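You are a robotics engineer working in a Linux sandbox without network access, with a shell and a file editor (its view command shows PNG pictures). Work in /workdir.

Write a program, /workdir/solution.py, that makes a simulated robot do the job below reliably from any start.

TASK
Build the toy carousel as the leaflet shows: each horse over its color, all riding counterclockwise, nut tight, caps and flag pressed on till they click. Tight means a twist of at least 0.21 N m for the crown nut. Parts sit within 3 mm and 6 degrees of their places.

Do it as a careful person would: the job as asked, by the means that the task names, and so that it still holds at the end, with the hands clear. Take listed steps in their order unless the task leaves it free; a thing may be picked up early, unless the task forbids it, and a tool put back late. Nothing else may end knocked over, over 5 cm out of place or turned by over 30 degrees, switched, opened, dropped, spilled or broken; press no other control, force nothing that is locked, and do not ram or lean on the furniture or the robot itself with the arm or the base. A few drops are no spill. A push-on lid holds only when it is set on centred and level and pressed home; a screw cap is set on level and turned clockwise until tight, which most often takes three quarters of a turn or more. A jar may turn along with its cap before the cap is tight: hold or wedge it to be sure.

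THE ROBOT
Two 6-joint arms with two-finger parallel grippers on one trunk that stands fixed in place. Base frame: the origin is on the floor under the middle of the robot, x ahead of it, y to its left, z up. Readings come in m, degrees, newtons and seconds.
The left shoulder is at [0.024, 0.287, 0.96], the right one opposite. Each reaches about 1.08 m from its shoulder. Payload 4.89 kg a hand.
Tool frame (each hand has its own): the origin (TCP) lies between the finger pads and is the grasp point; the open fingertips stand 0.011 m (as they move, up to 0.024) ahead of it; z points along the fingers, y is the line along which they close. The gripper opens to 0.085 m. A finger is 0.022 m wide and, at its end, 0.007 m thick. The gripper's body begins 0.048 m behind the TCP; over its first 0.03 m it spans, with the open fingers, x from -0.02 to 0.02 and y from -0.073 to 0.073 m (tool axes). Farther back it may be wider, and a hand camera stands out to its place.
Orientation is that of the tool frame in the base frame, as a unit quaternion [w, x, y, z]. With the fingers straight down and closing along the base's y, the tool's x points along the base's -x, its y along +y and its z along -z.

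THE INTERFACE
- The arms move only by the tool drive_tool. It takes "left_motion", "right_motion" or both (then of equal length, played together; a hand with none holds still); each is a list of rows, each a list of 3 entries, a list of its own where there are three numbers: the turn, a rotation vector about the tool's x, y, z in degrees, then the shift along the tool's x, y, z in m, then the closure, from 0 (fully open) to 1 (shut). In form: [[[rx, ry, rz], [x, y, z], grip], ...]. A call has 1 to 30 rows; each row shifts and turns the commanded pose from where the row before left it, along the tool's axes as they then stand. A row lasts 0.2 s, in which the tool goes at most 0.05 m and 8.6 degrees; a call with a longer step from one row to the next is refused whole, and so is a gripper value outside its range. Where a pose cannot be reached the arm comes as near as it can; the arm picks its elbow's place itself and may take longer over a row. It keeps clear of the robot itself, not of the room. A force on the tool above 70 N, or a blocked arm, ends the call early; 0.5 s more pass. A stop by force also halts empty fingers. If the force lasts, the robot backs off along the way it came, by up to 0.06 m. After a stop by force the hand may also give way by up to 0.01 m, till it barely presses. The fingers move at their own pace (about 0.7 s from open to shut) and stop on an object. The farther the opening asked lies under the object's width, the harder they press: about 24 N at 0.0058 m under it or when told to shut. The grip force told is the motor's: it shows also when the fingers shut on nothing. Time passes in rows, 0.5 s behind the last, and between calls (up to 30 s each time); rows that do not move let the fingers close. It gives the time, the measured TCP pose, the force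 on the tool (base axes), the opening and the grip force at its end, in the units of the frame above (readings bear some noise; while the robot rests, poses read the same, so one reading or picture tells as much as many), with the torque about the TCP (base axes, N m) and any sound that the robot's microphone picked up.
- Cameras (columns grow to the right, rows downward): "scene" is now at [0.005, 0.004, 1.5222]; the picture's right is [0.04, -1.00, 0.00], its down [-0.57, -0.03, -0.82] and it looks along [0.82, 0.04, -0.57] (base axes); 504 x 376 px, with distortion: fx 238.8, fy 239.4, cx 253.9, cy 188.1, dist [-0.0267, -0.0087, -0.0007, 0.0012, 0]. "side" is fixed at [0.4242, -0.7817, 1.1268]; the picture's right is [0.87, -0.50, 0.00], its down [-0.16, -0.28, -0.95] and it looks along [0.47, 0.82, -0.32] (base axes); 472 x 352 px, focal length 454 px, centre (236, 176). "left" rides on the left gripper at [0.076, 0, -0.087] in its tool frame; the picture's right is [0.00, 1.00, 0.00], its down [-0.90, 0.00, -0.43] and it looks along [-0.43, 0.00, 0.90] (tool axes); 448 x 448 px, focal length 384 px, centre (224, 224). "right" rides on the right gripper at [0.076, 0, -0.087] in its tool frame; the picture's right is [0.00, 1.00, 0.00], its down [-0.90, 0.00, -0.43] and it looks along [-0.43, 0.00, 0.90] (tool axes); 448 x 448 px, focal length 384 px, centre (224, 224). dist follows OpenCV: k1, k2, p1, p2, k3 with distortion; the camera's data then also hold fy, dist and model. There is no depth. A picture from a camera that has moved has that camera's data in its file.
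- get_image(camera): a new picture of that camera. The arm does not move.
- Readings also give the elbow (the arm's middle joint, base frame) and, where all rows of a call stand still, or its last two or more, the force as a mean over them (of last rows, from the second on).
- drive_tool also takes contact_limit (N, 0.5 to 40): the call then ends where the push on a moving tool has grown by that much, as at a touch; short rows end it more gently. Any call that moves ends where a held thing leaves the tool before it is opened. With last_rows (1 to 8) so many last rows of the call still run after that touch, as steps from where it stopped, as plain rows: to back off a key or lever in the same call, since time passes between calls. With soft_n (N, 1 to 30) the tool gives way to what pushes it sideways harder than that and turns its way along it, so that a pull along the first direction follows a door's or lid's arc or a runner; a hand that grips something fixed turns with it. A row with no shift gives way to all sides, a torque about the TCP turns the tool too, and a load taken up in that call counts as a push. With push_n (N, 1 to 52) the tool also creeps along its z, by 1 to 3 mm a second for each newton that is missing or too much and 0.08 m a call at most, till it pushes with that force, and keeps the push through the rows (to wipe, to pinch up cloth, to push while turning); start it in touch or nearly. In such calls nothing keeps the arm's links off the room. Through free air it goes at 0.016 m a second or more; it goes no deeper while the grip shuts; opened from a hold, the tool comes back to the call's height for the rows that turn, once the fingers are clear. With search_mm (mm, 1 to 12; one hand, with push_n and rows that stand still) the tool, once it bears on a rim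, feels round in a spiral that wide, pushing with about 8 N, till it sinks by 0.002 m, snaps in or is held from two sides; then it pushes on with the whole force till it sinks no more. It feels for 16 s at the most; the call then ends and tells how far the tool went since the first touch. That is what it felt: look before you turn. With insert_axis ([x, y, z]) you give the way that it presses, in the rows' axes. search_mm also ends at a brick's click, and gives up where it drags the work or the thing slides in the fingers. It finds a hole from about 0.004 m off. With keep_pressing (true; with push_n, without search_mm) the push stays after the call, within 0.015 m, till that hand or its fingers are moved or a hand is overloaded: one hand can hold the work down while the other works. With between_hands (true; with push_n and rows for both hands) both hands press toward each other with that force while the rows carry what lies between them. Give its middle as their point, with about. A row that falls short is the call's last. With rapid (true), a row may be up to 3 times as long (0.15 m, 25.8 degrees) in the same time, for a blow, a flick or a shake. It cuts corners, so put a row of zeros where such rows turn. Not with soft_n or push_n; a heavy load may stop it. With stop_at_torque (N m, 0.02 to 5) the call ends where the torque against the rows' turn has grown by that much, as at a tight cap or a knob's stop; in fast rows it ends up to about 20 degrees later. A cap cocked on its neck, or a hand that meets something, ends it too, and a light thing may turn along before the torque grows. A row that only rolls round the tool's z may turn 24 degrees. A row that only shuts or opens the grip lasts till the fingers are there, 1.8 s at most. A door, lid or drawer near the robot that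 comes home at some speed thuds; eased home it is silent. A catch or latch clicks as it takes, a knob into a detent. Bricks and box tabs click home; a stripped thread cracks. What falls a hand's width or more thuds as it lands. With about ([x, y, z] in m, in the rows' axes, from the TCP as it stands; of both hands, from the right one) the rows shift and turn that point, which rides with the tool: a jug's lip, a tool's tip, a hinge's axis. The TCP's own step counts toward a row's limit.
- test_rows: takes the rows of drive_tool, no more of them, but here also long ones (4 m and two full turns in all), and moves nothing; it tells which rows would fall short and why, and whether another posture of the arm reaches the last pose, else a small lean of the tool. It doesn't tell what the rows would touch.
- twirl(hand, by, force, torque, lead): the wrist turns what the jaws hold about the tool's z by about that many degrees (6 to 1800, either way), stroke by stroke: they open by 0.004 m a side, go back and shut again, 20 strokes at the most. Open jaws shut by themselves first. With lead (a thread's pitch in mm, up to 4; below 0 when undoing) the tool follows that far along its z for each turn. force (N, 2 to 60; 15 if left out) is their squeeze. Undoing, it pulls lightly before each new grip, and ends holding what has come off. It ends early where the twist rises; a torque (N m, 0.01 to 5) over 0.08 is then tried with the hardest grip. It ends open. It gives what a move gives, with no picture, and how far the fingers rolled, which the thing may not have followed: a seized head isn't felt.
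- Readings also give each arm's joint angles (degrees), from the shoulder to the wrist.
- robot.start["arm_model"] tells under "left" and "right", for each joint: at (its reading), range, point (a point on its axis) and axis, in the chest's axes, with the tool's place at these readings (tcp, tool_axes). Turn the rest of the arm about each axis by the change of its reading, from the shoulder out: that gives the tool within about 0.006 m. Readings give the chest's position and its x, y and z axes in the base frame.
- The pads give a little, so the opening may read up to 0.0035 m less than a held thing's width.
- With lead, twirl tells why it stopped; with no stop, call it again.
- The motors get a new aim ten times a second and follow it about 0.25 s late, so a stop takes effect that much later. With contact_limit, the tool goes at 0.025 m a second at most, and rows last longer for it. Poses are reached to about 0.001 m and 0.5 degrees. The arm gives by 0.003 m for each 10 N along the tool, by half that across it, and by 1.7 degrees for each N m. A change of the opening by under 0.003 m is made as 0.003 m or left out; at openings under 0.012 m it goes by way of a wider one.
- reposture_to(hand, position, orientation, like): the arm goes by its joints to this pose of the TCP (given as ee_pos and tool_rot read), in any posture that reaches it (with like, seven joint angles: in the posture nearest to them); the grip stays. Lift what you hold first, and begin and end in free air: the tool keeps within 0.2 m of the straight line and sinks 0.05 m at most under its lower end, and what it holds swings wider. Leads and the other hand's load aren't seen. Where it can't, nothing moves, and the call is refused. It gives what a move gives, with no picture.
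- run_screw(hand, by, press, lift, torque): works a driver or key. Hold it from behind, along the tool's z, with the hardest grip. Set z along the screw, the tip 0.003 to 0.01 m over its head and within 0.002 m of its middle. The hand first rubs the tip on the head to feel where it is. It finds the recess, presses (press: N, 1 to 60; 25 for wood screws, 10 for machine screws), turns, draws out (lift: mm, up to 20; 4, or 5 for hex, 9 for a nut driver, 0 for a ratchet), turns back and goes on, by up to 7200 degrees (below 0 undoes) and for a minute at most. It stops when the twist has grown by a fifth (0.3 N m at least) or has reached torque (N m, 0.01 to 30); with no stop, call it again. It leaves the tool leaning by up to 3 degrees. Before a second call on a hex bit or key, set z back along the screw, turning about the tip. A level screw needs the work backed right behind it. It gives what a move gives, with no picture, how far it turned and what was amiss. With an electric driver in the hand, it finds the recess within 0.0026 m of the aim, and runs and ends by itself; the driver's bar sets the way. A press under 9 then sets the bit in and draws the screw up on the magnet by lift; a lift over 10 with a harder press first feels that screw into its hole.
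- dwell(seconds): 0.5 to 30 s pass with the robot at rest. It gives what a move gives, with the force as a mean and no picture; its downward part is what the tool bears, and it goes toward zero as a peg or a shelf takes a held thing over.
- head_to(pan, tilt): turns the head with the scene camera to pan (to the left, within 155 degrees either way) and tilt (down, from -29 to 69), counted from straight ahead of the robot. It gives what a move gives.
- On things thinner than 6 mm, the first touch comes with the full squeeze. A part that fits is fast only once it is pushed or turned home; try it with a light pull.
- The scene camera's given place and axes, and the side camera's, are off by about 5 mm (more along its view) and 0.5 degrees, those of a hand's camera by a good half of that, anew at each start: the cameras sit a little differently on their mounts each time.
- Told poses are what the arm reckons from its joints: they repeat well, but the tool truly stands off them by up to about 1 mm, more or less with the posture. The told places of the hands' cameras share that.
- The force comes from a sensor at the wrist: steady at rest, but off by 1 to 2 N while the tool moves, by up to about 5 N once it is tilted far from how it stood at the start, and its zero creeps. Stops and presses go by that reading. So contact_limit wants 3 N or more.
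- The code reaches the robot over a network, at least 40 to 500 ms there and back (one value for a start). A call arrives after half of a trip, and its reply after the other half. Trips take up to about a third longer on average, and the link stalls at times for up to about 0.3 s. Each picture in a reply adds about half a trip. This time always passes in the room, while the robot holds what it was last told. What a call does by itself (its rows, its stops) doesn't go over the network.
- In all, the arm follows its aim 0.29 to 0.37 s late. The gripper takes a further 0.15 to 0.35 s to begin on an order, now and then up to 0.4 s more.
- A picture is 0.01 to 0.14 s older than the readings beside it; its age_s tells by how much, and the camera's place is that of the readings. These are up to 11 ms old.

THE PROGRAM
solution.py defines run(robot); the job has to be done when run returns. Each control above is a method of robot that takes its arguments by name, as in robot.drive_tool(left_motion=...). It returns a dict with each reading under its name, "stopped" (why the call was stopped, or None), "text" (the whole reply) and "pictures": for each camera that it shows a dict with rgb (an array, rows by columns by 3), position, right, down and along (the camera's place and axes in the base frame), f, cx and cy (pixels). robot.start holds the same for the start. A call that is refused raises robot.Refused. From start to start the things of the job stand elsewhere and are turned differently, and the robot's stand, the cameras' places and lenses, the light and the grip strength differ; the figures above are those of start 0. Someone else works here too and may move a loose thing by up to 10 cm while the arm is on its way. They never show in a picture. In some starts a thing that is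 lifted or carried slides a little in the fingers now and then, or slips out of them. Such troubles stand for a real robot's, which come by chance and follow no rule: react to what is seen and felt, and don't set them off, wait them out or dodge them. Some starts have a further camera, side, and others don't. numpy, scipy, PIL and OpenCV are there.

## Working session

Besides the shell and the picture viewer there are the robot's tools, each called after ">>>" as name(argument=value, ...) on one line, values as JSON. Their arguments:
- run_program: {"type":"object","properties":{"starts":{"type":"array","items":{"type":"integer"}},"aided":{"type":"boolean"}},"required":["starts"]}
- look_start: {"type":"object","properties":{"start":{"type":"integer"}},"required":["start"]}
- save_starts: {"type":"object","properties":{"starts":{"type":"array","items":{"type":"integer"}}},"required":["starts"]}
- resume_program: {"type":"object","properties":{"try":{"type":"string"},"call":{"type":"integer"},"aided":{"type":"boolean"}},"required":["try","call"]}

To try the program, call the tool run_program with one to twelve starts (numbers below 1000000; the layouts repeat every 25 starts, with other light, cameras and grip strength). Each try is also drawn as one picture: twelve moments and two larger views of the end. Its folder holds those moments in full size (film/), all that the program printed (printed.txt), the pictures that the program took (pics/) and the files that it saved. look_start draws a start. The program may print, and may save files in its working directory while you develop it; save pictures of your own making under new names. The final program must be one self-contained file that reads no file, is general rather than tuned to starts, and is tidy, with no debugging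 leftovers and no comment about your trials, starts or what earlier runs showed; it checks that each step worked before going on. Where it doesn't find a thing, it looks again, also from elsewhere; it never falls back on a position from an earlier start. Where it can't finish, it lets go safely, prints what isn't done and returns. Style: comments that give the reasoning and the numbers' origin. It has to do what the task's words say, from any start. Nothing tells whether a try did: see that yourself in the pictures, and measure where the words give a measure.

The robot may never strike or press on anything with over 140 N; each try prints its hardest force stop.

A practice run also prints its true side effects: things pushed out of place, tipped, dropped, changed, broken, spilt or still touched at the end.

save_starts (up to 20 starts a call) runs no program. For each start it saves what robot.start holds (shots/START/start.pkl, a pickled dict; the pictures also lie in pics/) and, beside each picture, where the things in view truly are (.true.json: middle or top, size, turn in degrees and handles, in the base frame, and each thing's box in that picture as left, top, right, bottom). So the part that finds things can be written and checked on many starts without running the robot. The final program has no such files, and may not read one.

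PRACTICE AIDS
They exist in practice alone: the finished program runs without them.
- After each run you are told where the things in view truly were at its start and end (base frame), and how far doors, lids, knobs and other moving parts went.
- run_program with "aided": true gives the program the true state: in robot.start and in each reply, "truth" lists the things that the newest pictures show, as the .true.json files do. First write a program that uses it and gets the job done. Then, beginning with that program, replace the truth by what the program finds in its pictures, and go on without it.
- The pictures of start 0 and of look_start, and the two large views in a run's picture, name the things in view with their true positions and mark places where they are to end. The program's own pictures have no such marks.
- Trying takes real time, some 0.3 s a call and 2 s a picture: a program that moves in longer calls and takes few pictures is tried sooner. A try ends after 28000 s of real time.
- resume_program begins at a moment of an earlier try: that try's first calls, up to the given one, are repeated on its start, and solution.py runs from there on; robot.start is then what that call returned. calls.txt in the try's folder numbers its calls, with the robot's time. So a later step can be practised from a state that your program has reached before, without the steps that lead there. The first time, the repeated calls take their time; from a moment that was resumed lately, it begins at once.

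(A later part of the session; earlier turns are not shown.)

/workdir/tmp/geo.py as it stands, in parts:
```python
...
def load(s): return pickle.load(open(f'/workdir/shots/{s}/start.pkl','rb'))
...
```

```bash
cd /workdir; cat dev/e5.py; cat tmp/v.py; cat tmp/ba.py; cat tmp/log.py; cat tmp/geo.py | head -80
```

```text
def run(robot):
    x=X(robot); r='right'; l='left'; x.grip[l]=1.
    D=np.array([0.849,0.067,0.])
    for k in range(6):
        x.last=robot.twirl(hand=l,by=720,lead=1.25,torque=0.3); x.show(l,'twirl'); x.extra(); x.pic(l,f'tw{k}'); print(x.last['truth'][0])
        if 'twist' in x.last['text'] or 'tight' in x.last['text']: break
    x.cmd[l]=None
    x.setgrip(l,0.45); rel(x,l,[0,0,0.04],still=2); x.pic(l,'nut_after'); x.pic('side','nut_side')
import pickle,sys,numpy as np,cv2
# usage: v.py out scale cols rot files...
out,scale,cols,rot=sys.argv[1],float(sys.argv[2]),int(sys.argv[3]),int(sys.argv[4])
ims=[]
for f in sys.argv[5:]:
    if f.endswith('.pkl'):
        d=pickle.load(open(f,'rb')); im=list(d['pictures'].values())[0]['rgb'][:,:,::-1]
    else: im=cv2.imread(f)
    if rot: im=im[::-1,::-1]
    im=cv2.resize(im,None,fx=scale,fy=scale,interpolation=cv2.INTER_CUBIC).copy()
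    cv2.putText(im,f.split('/')[-1][:-4],(4,16),0,0.55,(0,0,255),1)
    ims.append(im)
H=max(i.shape[0] for i in ims);W=max(i.shape[1] for i in ims)
ims=[cv2.copyMakeBorder(i,0,H-i.shape[0],0,W-i.shape[1],0) for i in ims]
while len(ims)%cols: ims.append(np.zeros_like(ims[0]))
cv2.imwrite(out,np.vstack([np.hstack(ims[i:i+cols]) for i in range(0,len(ims),cols)]))
import sys,glob,pickle,cv2,numpy as np
sys.path.insert(0,'dev')
from xlib import *
from scipy.optimize import least_squares
from scipy import ndimage as ni
def cam(d):
    h=list(d['pictures'])[0]; p=d['pictures'][h]
    R=np.stack([p['right'],p['down'],p['along']],1); u,_,vt=np.linalg.svd(R)
    return p['rgb'],u@vt,np.array(p['position'])
def proj(R,C,P,f=384.2,c=223.5):
    q=(P-C)@R; return q[...,:2]/q[...,2:]*f+c
def corr(R,C,m): return R@Rot.from_rotvec(m[:3]).as_matrix(),C+R@m[3:6]
def ring(c,r,n=48):
    a=np.arange(n)*2*np.pi/n; return np.stack([c[0]+r*np.cos(a),c[1]+r*np.sin(a),c[2]+0*a],1)
def discs(g):
    return [np.array([g[0]+g[4]*np.cos(g[3]+k*2*np.pi/5),g[1]+g[4]*np.sin(g[3]+k*2*np.pi/5),g[2]]) for k in range(5)]
def edges(im,uv,n,rng):
    t=np.arange(-rng,rng+.01,0.25); pts=uv[:,None]+t[None,:,None]*n[:,None]
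    pr=cv2.remap(im,pts[...,0].astype(np.float32),pts[...,1].astype(np.float32),cv2.INTER_CUBIC)
    g=np.linalg.norm(ni.gaussian_filter1d(pr,3,axis=1,order=1),axis=2)*4
    k=g[:,2:-2].argmax(1)+2; i=np.arange(len(k)); a,b,c=g[i,k-1],g[i,k],g[i,k+1]
    off=t[k]+0.25*0.5*(a-c)/np.minimum(a-2*b+c,-1e-6)
    return uv+off[:,None]*n,(b>6)&(k>2)&(k<len(t)-3)&(pr.max(2).min(1)>55)&(np.abs(uv-224).max(1)<215)
if __name__=='__main__':
  out={}
  for h,pat in(('left','deckL*'),('right','deckR*')):
    V=[cam(pickle.load(open(f,'rb'))) for f in sorted(glob.glob(f'runs/005_start20/{pat}.pkl'))]
    x=np.r_[np.zeros(6),0.849,0.065,0.772,np.radians(-108),0.072,0.020,384.2]
    # coarse start from the pink disc
    best=None
    im,R,C=V[0]; f=im.astype(float); m=(f[...,0]>f[...,1]*1.25)&(f[...,2]>f[...,1]*1.05)&(f[...,2]>90)
    k,l,st,c=cv2.connectedComponentsWithStats(m.astype(np.uint8)); 
    for i in np.argsort(-st[1:,4])[:2]+1:
        d=R@np.r_[(c[i]-223.5)/384.2,1]; P=C+d*(0.772-C[2])/d[2]
        if np.hypot(*(P[:2]-x[6:8]))<0.1: x[9]=np.arctan2(*(P[:2]-x[6:8])[::-1]); print('pink',np.hypot(*(P[:2]-x[6:8])),np.degrees(x[9]),st[i,4])
    for it,rng in enumerate([12,9,6,4,3,2.5,2.5]):
        obs=[]
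        for im,R,C in V:
            R2,C2=corr(R,C,x[:6]); P=np.vstack([ring(c,x[11]) for c in discs(x[6:11])]); uv=proj(R2,C2,P,x[12])
            n=proj(R2,C2,np.vstack([ring(c,x[11]+.001) for c in discs(x[6:11])]),x[12])-uv
            u3=uv.reshape(5,48,2); t=(np.roll(u3,-1,1)-np.roll(u3,1,1)).reshape(-1,2); nn=np.stack([t[:,1],-t[:,0]],1); nn/=np.linalg.norm(nn,axis=1)[:,None]
            e,ok=edges(im.astype(np.float32),uv,nn,rng); obs.append((e,nn,ok))
        def res(x,split=False):
            P=np.vstack([ring(c,x[11]) for c in discs(x[6:11])]); o=[]
            for (im,R,C),(e,nn,ok) in zip(V,obs):
                o.append((((proj(*corr(R,C,x[:6]),P,x[12])-e)*nn).sum(1))[ok])
            return o if split else np.concatenate(o+[[(x[12]-384.2)*(100 if len(sys.argv)<2 else 0.01)]])
        x=least_squares(res,x,loss='cauchy',f_scale=max(0.3,rng/6),x_scale='jac').x
    print(h,'rot',np.degrees(x[:3]).round(2),'t',(x[3:6]*1000).round(2),'deck',x[6:9].round(4),np.degrees(x[9]).round(2),x[10:].round(5))
    print([ (len(r),np.median(np.abs(r)).round(2)) for r in res(x,True)])
    out[h]=x[:6]
  if len(sys.argv)<2: pickle.dump(out,open('tmp/m20.pkl','wb'))
import sys,re
t=open(sys.argv[1]+'/printed.txt').read()
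t=re.sub(r' j=\[[^\]]*\]','',t); t=t.replace(' stopped=None',''); t=re.sub(r'stopped=.*','',t); t=re.sub(r'\n t=',' t=',t)
t=t.replace('the force on the tool changed by as much as was asked; the commanded pose now lies on the row\'s line, as far along as the tool got','CONTACT')
t=re.sub(r'move (\w)\w+ to \[[^\]]*\]',r'\1',t).replace(', ',',').replace('pos=','').replace('  ',' ')
L=t.split('\n'); a=int(sys.argv[2]) if len(sys.argv)>2 else 0; b=int(sys.argv[3]) if len(sys.argv)>3 else None
print('\n'.join(L[a:b]))
import pickle,numpy as np
def load(s): return pickle.load(open(f'/workdir/shots/{s}/start.pkl','rb'))
def ray(p,u,v):
    d=p['right']*(u-p['cx'])/p['f']+p['down']*(v-p['cy'])/p.get('fy',p['f'])+p['along']
    return d/np.linalg.norm(d)
def onz(p,u,v,z):
    d=ray(p,u,v); return p['position']+d*(z-p['position'][2])/d[2]
if __name__=='__main__':
    p=load(0)['pictures']['side']
    for n,(u,v) in dict(br=(783,560),bl=(593,440),nut=(284,550),flag=(402,537),cap4=(710,955),cap5=(1234,803),rack=(1048,820),rack2=(1103,797),tab1=(145,492),tab2=(1416,668)).items():
        print(n,onz(p,u/3,v/3,0.745).round(3))
    q=load(0)['pictures']['scene']
    for (u,v),(a,b) in [((716,195),(167,140)),((947,232),(244,142))]:
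        A=np.zeros((3,3));B=np.zeros(3)
        for pp,uu,vv in((p,u/3,v/3),(q,a,b)):
            d=ray(pp,uu,vv);M=np.eye(3)-np.outer(d,d);A+=M;B+=M@pp['position']
        print(np.linalg.solve(A,B))
```

```bash
cd /workdir; python tmp/v.py tmp/a.png 1.4 3 1 runs/008_start20/tw0.pkl runs/008_start20/tw3.pkl runs/008_start20/nut_after.pkl; python tmp/v.py tmp/b.png 2 2 0 shots/20/pics/000_scene.png shots/3/pics/000_scene.png shots/7/pics/000_scene.png shots/12/pics/000_scene.png; ls runs/004_start0 runs/004_start0/pics; cat runs/008_start20/printed.txt | tail -30 | cut -c1-400
```

```text
runs/004_start0:
calls.txt
can0.pkl
cap0.pkl
col0.pkl
deck0.pkl
film
film.png
flag0.pkl
flag1.pkl
flag2.pkl
horse0.pkl
horse1.pkl
leaf0.pkl
leaf1.pkl
leaf2.pkl
leaf3.pkl
leaf4.pkl
leaf5.pkl
leaf6.pkl
nut0.pkl
pics
printed.txt
rack0.pkl
rod0.pkl
solution.py

runs/004_start0/pics:
000_left.json
000_left.png
000_right.json
000_right.png
000_scene.json
000_scene.png
000_side.json
000_side.png
005_left.json
005_left.png
007_left.json
007_left.png
009_left.json
009_left.png
012_left.json
012_left.png
014_left.json
014_left.png
016_left.json
016_left.png
019_left.json
019_left.png
023_left.json
023_left.png
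025_left.json
025_left.png
028_left.json
028_left.png
030_left.json
030_left.png
034_left.json
034_left.png
037_left.json
037_left.png
041_left.json
041_left.png
045_left.json
045_left.png
049_right.json
049_right.png
052_right.json
052_right.png
055_right.json
055_right.png
058_right.json
058_right.png
twirl t=387.8 pos=[0.8499, 0.067, 0.9522] F=[-0.2, -0.1, 0.3] T=[0.02, -0.04, 0.02] w=0.0422 ff=0.0 j=[15.3, 58.9, 0.0, 28.9, 87.7, 90.5, -9.8] stopped=None
   | fingers rolled: 720.0
   | strokes: 6
{'name': 'carousel deck', 'centre': [0.849, 0.067, 0.843], 'size': [0.212, 0.212, 0.206], 'yaw': -108.0, 'tilt': 0, 'foot_top_z': [0.74, 0.946]}
twirl t=441.3 pos=[0.8492, 0.0669, 0.949] F=[-0.1, 0.1, 0.2] T=[0.0, -0.02, 0.03] w=0.0414 ff=0.1 j=[15.5, 59.4, 0.0, 28.3, 87.1, 91.3, -9.7] stopped=None
   | fingers rolled: 720.0
   | strokes: 6
{'name': 'carousel deck', 'centre': [0.849, 0.067, 0.843], 'size': [0.212, 0.212, 0.206], 'yaw': -108.0, 'tilt': 0, 'foot_top_z': [0.74, 0.946]}
twirl t=496.0 pos=[0.8492, 0.0671, 0.9466] F=[0.3, -0.3, -0.1] T=[0.04, 0.02, 0.04] w=0.0411 ff=0.1 j=[15.6, 59.4, 0.0, 28.7, 87.4, 91.3, -9.8] stopped=None
   | fingers rolled: 720.0
   | strokes: 6
{'name': 'carousel deck', 'centre': [0.849, 0.067, 0.843], 'size': [0.212, 0.212, 0.206], 'yaw': -108.0, 'tilt': 0, 'foot_top_z': [0.74, 0.946]}
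twirl t=509.7 pos=[0.8492, 0.0673, 0.9465] F=[-0.3, -0.1, -0.3] T=[0.04, -0.05, 0.03] w=0.0414 ff=0.1 j=[15.5, 59.5, 0.0, 28.5, 87.3, 91.2, -37.7] stopped=the twist at the wrist rose to the torque asked for
   | fingers rolled: 18.0
   | strokes: 2
   | stopped: the twist at the wrist rose to the torque asked for
{'name': 'carousel deck', 'centre': [0.849, 0.067, 0.843], 'size': [0.212, 0.212, 0.206], 'yaw': -108.0, 'tilt': 0, 'foot_top_z': [0.74, 0.946]}
grip t=511.3 pos=[0.8492, 0.0672, 0.9465] F=[0.1, -0.1, -0.2] T=[0.03, 0.0, 0.04] w=0.0462 ff=0.1 j=[15.5, 59.5, 0.0, 28.5, 87.3, 91.2, -37.7] stopped=None
move left to [0.8492 0.0672 0.9865] err [-0.1  0.1  0.3] ang 0.00
 t=512.8 pos=[0.8491, 0.0673, 0.9868] F=[-0.3, 0.0, -0.1] T=[0.0, -0.05, 0.02] w=0.0462 ff=0.1 j=[15.5, 60.8, 0.0, 20.1, 80.1, 91.2, -37.7] stopped=None
```

View /workdir/tmp/a.png

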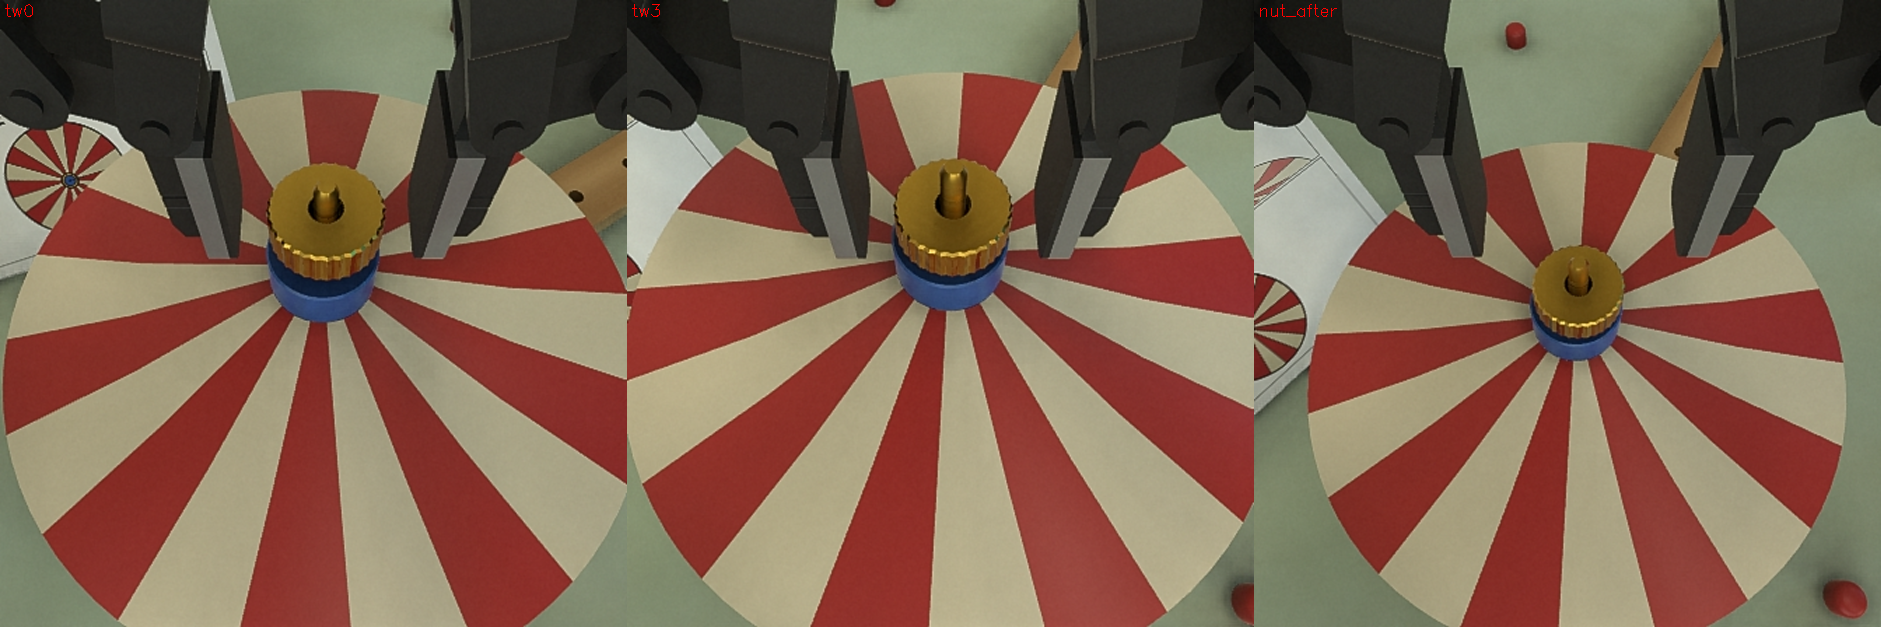

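View /workdir/tmp/b.png

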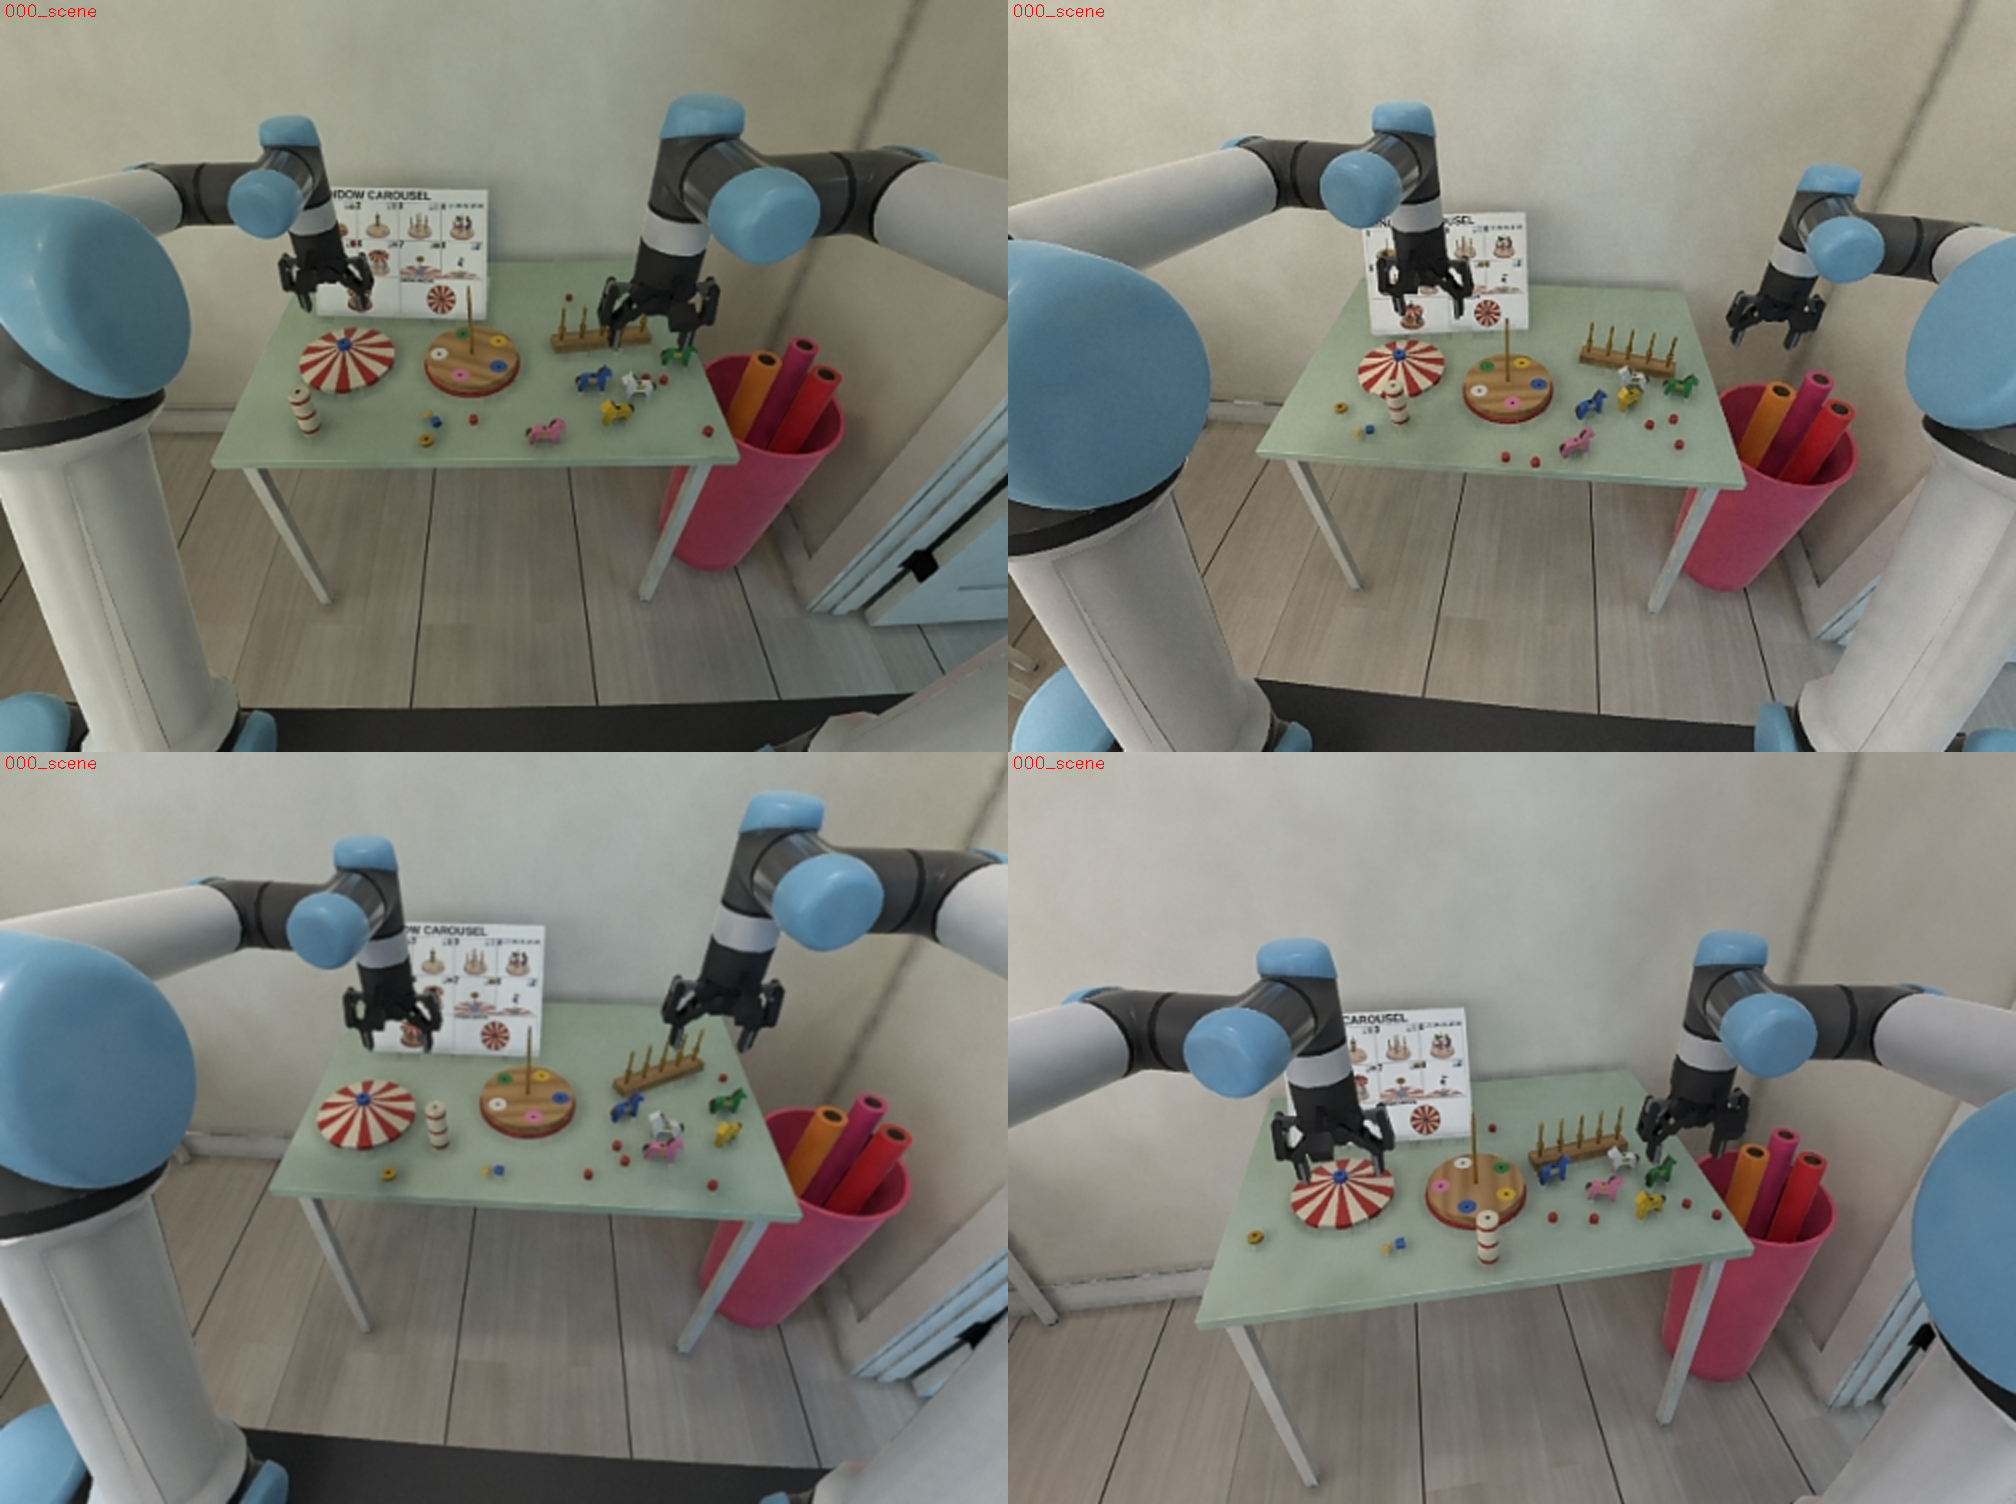

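```bash
cd /workdir; python tmp/v.py tmp/a.png 1.4 3 1 runs/004_start0/leaf[0-5].pkl; python tmp/v.py tmp/b.png 1.4 4 1 runs/005_start20/flag[0-3].pkl
```

```text
(no output)
```

View /workdir/tmp/a.png

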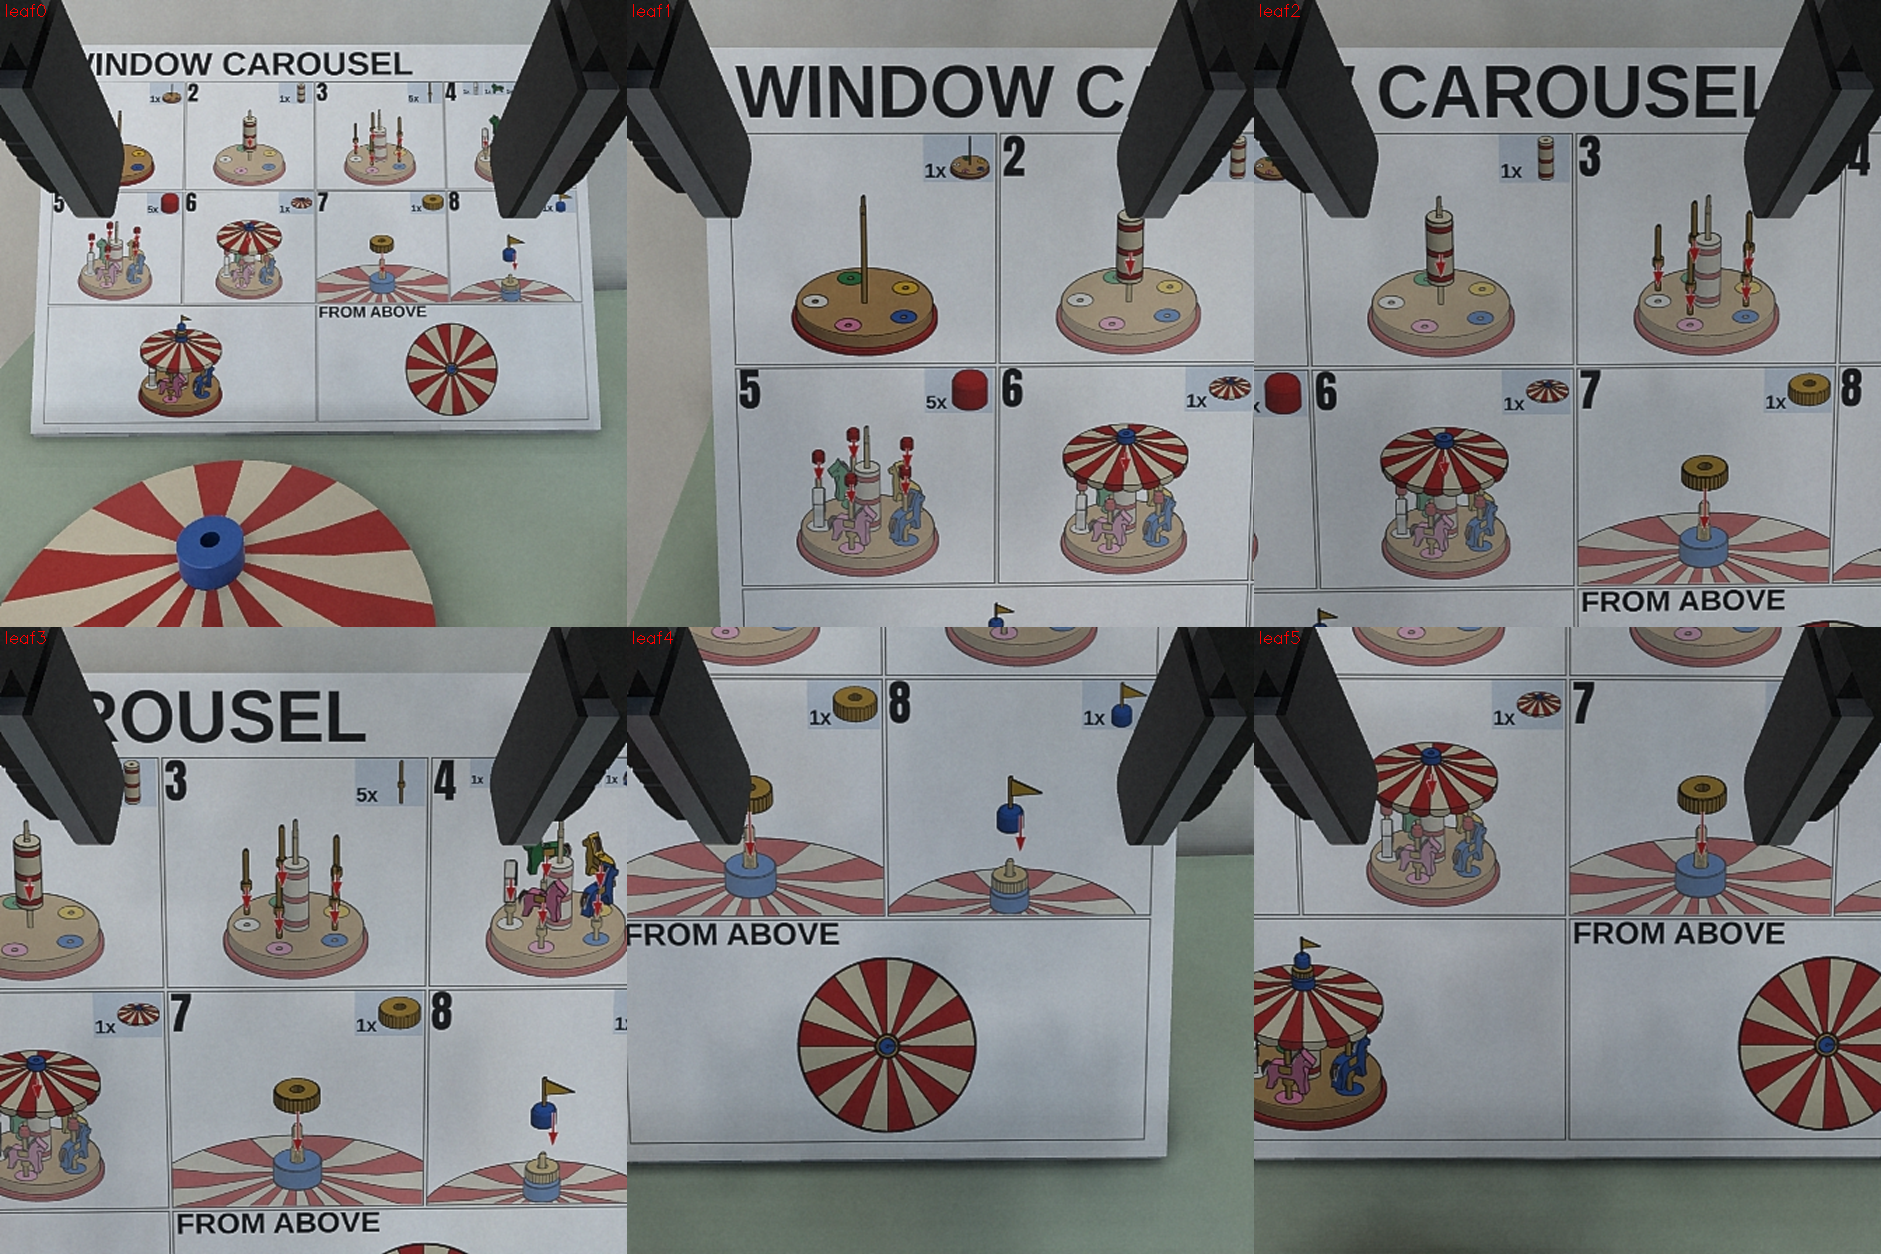

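View /workdir/tmp/b.png

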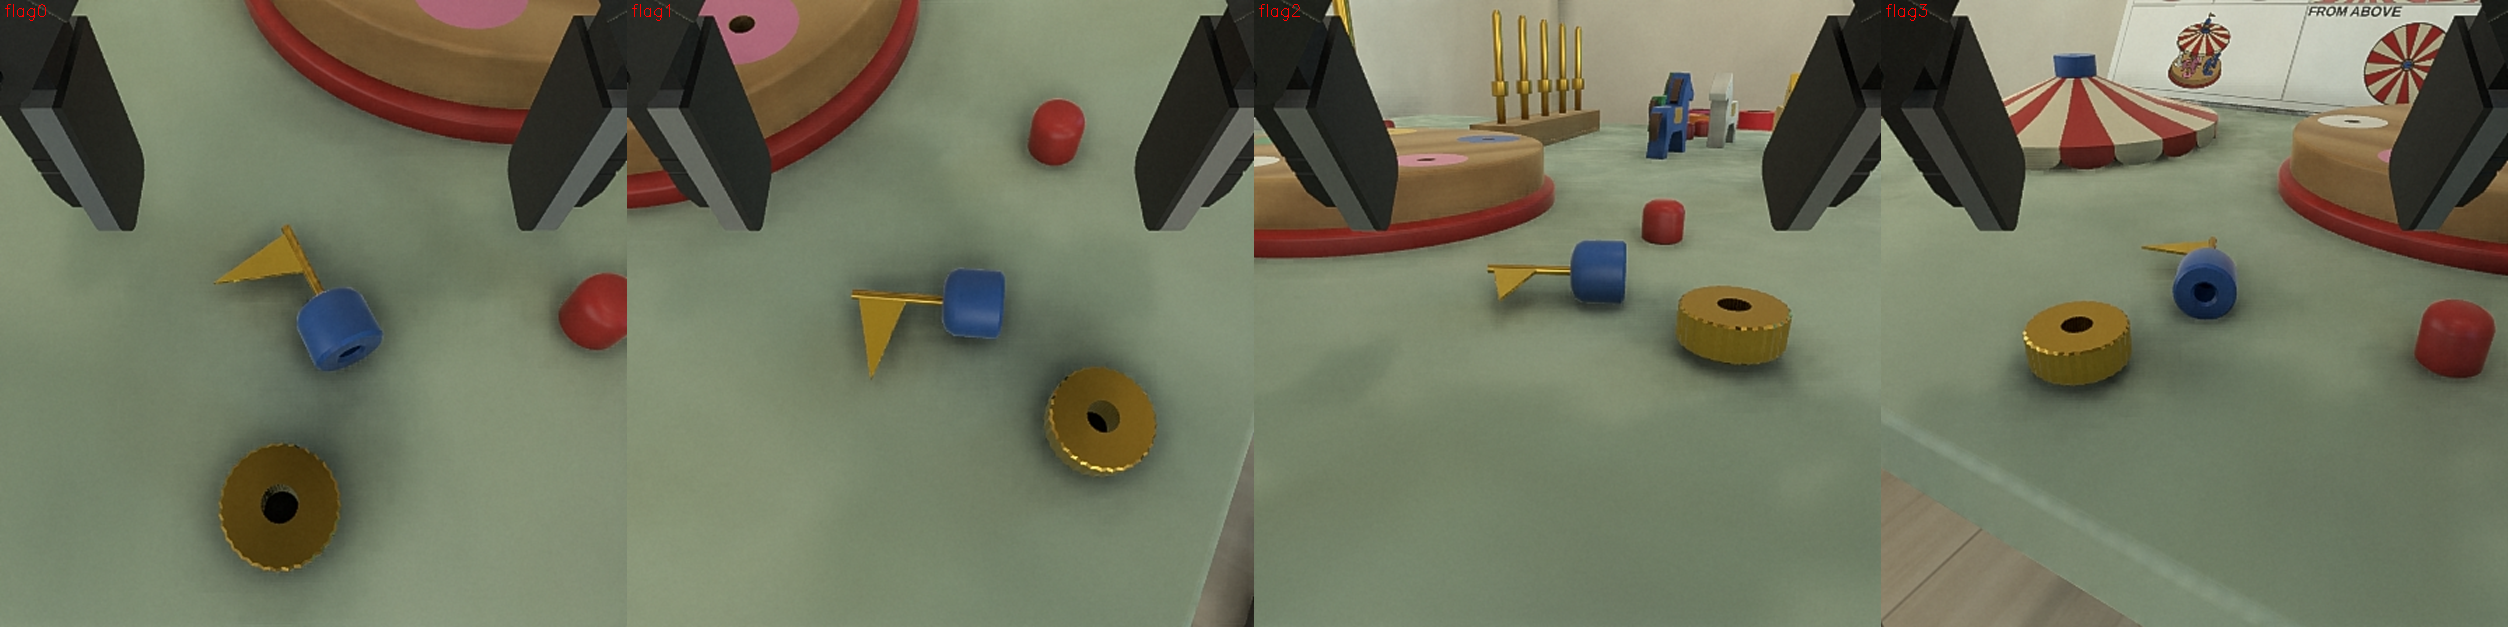

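```bash
cd /workdir; ls runs/006_start20/*.pkl runs/007_start20/*.pkl | xargs -n1 basename | tr '\n' ' '; python - <<'E'
import pickle
d=pickle.load(open('shots/3/start.pkl','rb'))
print({k:(v if k not in('pictures','text','arm_model') else '...') for k,v in d.items()})
for k,p in d['pictures'].items(): print(k,{a:b for a,b in p.items() if a!='rgb'})
print(d['arm_model'])
import numpy as np
for s in range(25):
    d=pickle.load(open(f'shots/{s}/start.pkl','rb')); print(s,[(k,p['f'],p['cx'],p['rgb'].shape[0],'dist' in p) for k,p in d['pictures'].items()], d['chest position'])
E
```

```text
col_hold.pkl col_on.pkl col_over.pkl col_pre.pkl pole_hold162.pkl pole_hold234.pkl pole_hold306.pkl pole_in162.pkl pole_in234.pkl pole_in306.pkl pole_over162.pkl pole_over234.pkl pole_over306.pkl poles.pkl can_after.pkl can_hold.pkl can_over.pkl can_pre.pkl can_side.pkl cap_after.pkl cap_hold.pkl cap_on.pkl cap_over.pkl cap_pre.pkl horse_after.pkl horse_hold.pkl horse_on.pkl horse_over.pkl horse_pre.pkl horse_side.pkl nut_hold.pkl nut_on.pkl nut_over.pkl nut_pre.pkl {'stopped': None, 'text': '...', 'time_s': 0.0, 'left_ee_pos': [0.635, 0.1981, 1.0768], 'left_tool_rot': [0.0, 0.001, 1.0, 0.0], 'left_wrist_force': [0.0, 0.0, 0.0], 'left_torque': [0.0, 0.0, 0.0], 'left_gripper_width': 0.0853, 'left_finger_force': 0.0, 'left_joint angles': [8.5, 15.4, 0.0, 82.1, 97.5, 90.0, 8.5], 'left_elbow': [0.1698, 0.3961, 1.3698], 'right_ee_pos': [0.7006, -0.3779, 0.997], 'right_tool_rot': [0.0, 0.0, 1.0, -0.001], 'right_wrist_force': [0.0, 0.0, 0.0], 'right_torque': [0.0, 0.0, 0.0], 'right_gripper_width': 0.0853, 'right_finger_force': 0.1, 'right_joint angles': [-8.2, 21.2, 0.0, 86.2, 107.4, 90.1, -8.2], 'right_elbow': [0.2131, -0.4351, 1.3561], 'chest position': [-0.0001, 0.0001, 0.9602], 'chest axes':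 [[1.0, -0.0004, 0.0], [0.0004, 1.0, 0.0], [0.0, 0.0, 1.0]], 'head pan, tilt': [4.6, 42.3], 'pictures': '...', 'arm_model': '...'}
scene {'position': array([-3.0000e-04,  6.9000e-03,  1.5106e+00]), 'right': array([ 0.0794, -0.9968,  0.    ]), 'down': array([-0.6707, -0.0534, -0.7398]), 'along': array([ 0.7374,  0.0587, -0.6729]), 'f': 239.4, 'cx': 253.9, 'cy': 188.1, 'fy': 240.0, 'dist': array([-0.0267, -0.0087, -0.0007,  0.0012,  0.    ]), 'model': 'radial', 'age_s': 0.096}
right {'position': array([ 0.6246, -0.3773,  1.083 ]), 'right': array([-4.0e-04,  1.0e+00, -1.3e-03]), 'down': array([0.9023, 0.001 , 0.4311]), 'along': array([ 0.4311, -0.0011, -0.9023]), 'f': 384.2, 'cx': 224.0, 'cy': 224.0, 'age_s': 0.113}
left {'position': array([0.559 , 0.1981, 1.1638]), 'right': array([2.e-04, 1.e+00, 7.e-04]), 'down': array([ 9.021e-01, -5.000e-04,  4.317e-01]), 'along': array([ 4.317e-01,  5.000e-04, -9.021e-01]), 'f': 384.2, 'cx': 224.0, 'cy': 224.0, 'age_s': 0.096}
side {'position': array([0.0952, 0.6243, 1.0611]), 'right': array([-0.5752, -0.818 ,  0.    ]), 'down': array([-0.1846,  0.1298, -0.9742]), 'along': array([ 0.7969, -0.5603, -0.2256]), 'f': 425.0, 'cx': 236.0, 'cy': 176.0, 'age_s': 0.105}
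{'left': {'at': [8.53, 15.36, 0.0, 82.14, 97.51, 90.02, 8.5], 'range': [[-170.0, 170.0], [-95.0, 112.0], [0.0, 0.0], [2.0, 164.0], [-66.0, 273.0], [-170.0, 170.0], [-175.0, 175.0]], 'point': [[0.06, 0.42, 0.0], [0.0395, 0.2835, 0.0], [0.0395, 0.2835, 0.0], [0.1703, 0.3964, 0.4098], [0.5546, 0.3387, 0.3587], [0.5358, 0.2131, 0.3587], [0.6347, 0.1983, 0.2587]], 'axis': [[0.0, 0.0, -1.0], [0.1484, 0.9889, 0.0], [0.0, 0.0, 0.0], [0.1484, 0.9889, 0.0], [-0.1484, -0.9889, 0.0], [0.9889, -0.1484, 0.0002], [-0.0003, -0.0003, 1.0]], 'slides': [False, False, False, False, False, False, False], 'tcp': [0.6347, 0.1983, 0.1166], 'tool_axes': [[-1.0, 0.0007, -0.0003], [0.0007, 1.0, 0.0003], [0.0003, 0.0003, -1.0]]}, 'right': {'at': [-8.21, 21.22, 0.0, 86.16, 107.4, 90.11, -8.2], 'range': [[-170.0, 170.0], [-95.0, 112.0], [0.0, 0.0], [2.0, 164.0], [-66.0, 273.0], [-170.0, 170.0], [-175.0, 175.0]], 'point': [[0.06, -0.42, 0.0], [0.0797, -0.2834, 0.0], [0.0797, -0.2834, 0.0], [0.2133, -0.435, 0.3962], [0.5835, -0.4885, 0.2791], [0.6017, -0.3628, 0.2791], [0.7007, -0.3773, 0.1791]], 'axis': [[0.0, 0.0, 1.0], [0.1428, 0.9897, 0.0], [0.0, 0.0, 0.0], [0.1428, 0.9897, 0.0], [-0.1428, -0.9897, 0.0], [-0.9897, 0.1428, -0.0003], [0.0, -0.0019, -1.0]], 'slides': [False, False, False, False, False, False, False], 'tcp': [0.7007, -0.3775, 0.0371], 'tool_axes': [[-1.0, 0.0002, 0.0], [0.0002, 1.0, -0.0019], [0.0, -0.0019, -1.0]]}}
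0 [('scene', 238.8, 253.9, 376, True), ('right', 384.2, 224.0, 448, False), ('left', 384.2, 224.0, 448, False), ('side', 454.1, 236.0, 352, False)] [0.0, -0.0002, 0.9599]
1 [('scene', 255.7, 253.9, 376, True), ('right', 384.2, 224.0, 448, False), ('left', 384.2, 224.0, 448, False), ('side', 483.6, 236.0, 352, False)] [0.0001, 0.0001, 0.9599]
2 [('scene', 233.5, 253.9, 376, True), ('right', 384.2, 224.0, 448, False), ('left', 384.2, 224.0, 448, False), ('side', 453.1, 236.0, 352, False)] [0.0, -0.0001, 0.96]
3 [('scene', 239.4, 253.9, 376, True), ('right', 384.2, 224.0, 448, False), ('left', 384.2, 224.0, 448, False), ('side', 425.0, 236.0, 352, False)] [-0.0001, 0.0001, 0.9602]
4 [('scene', 257.2, 253.9, 376, True), ('right', 384.2, 224.0, 448, False), ('left', 384.2, 224.0, 448, False), ('side', 443.5, 236.0, 352, False)] [-0.0, 0.0001, 0.9598]
5 [('scene', 230.3, 253.9, 376, True), ('right', 384.2, 224.0, 448, False), ('left', 384.2, 224.0, 448, False), ('side', 443.8, 236.0, 352, False)] [-0.0, 0.0, 0.9602]
6 [('scene', 229.5, 253.9, 376, True), ('right', 384.2, 224.0, 448, False), ('left', 384.2, 224.0, 448, False), ('side', 421.1, 236.0, 352, False)] [0.0001, -0.0001, 0.9599]
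7 [('scene', 257.4, 253.9, 376, True), ('right', 384.2, 224.0, 448, False), ('left', 384.2, 224.0, 448, False), ('side', 448.8, 236.0, 352, False)] [-0.0001, 0.0001, 0.9601]
8 [('scene', 251.1, 253.9, 376, True), ('right', 384.2, 224.0, 448, False), ('left', 384.2, 224.0, 448, False), ('side', 436.5, 236.0, 352, False)] [0.0001, -0.0002, 0.9599]
9 [('scene', 279.4, 253.9, 376, True), ('right', 384.2, 224.0, 448, False), ('left', 384.2, 224.0, 448, False), ('side', 426.2, 236.0, 352, False)] [-0.0001, 0.0, 0.9602]
10 [('scene', 234.3, 253.9, 376, True), ('right', 384.2, 224.0, 448, False), ('left', 384.2, 224.0, 448, False), ('side', 447.9, 236.0, 352, False)] [0.0001, 0.0, 0.96]
11 [('scene', 246.9, 253.9, 376, True), ('right', 384.2, 224.0, 448, False), ('left', 384.2, 224.0, 448, False), ('side', 409.2, 236.0, 352, False)] [0.0, 0.0001, 0.9601]
12 [('scene', 276.7, 253.9, 376, True), ('right', 384.2, 224.0, 448, False), ('left', 384.2, 224.0, 448, False), ('side', 392.8, 236.0, 352, False)] [0.0001, 0.0, 0.9598]
13 [('scene', 276.7, 253.9, 376, True), ('right', 384.2, 224.0, 448, False), ('left', 384.2, 224.0, 448, False), ('side', 439.9, 236.0, 352, False)] [-0.0001, 0.0001, 0.96]
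14 [('scene', 231.8, 253.9, 376, True), ('right', 384.2, 224.0, 448, False), ('left', 384.2, 224.0, 448, False), ('side', 436.3, 236.0, 352, False)] [0.0, -0.0001, 0.9602]
15 [('scene', 249.9, 253.9, 376, True), ('right', 384.2, 224.0, 448, False), ('left', 384.2, 224.0, 448, False), ('side', 429.2, 236.0, 352, False)] [-0.0001, -0.0, 0.96]
16 [('scene', 239.7, 253.9, 376, True), ('right', 384.2, 224.0, 448, False), ('left', 384.2, 224.0, 448, False), ('side', 483.6, 236.0, 352, False)] [-0.0001, -0.0, 0.96]
17 [('scene', 229.5, 253.9, 376, True), ('right', 384.2, 224.0, 448, False), ('left', 384.2, 224.0, 448, False), ('side', 392.1, 236.0, 352, False)] [0.0, -0.0, 0.9599]
18 [('scene', 234.2, 253.9, 376, True), ('right', 384.2, 224.0, 448, False), ('left', 384.2, 224.0, 448, False), ('side', 419.4, 236.0, 352, False)] [-0.0001, 0.0001, 0.96]
19 [('scene', 274.5, 253.9, 376, True), ('right', 384.2, 224.0, 448, False), ('left', 384.2, 224.0, 448, False), ('side', 453.4, 236.0, 352, False)] [-0.0002, 0.0, 0.96]
20 [('scene', 258.3, 253.9, 376, True), ('right', 384.2, 224.0, 448, False), ('left', 384.2, 224.0, 448, False), ('side', 430.4, 236.0, 352, False)] [-0.0, 0.0001, 0.9602]
21 [('scene', 245.7, 253.9, 376, True), ('right', 384.2, 224.0, 448, False), ('left', 384.2, 224.0, 448, False), ('side', 483.6, 236.0, 352, False)] [-0.0002, -0.0, 0.9601]
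22 [('scene', 255.7, 253.9, 376, True), ('right', 384.2, 224.0, 448, False), ('left', 384.2, 224.0, 448, False), ('side', 468.3, 236.0, 352, False)] [-0.0, 0.0001, 0.96]
23 [('scene', 254.4, 253.9, 376, True), ('right', 384.2, 224.0, 448, False), ('left', 384.2, 224.0, 448, False), ('side', 464.3, 236.0, 352, False)] [0.0, 0.0001, 0.9599]
24 [('scene', 277.1, 253.9, 376, True), ('right', 384.2, 224.0, 448, False), ('left', 384.2, 224.0, 448, False), ('side', 441.2, 236.0, 352, False)] [0.0001, 0.0, 0.96]
```

```bash
cd /workdir; R=runs/006_start20; S=runs/007_start20; python tmp/v.py tmp/a.png 1.1 4 1 $R/col_hold.pkl $R/col_over.pkl $R/pole_hold162.pkl $R/pole_over162.pkl $R/pole_over234.pkl $R/pole_over306.pkl $S/horse_hold.pkl $S/horse_over.pkl $S/cap_hold.pkl $S/cap_over.pkl $S/can_over.pkl $S/nut_over.pkl
```

```text
(no output)
```

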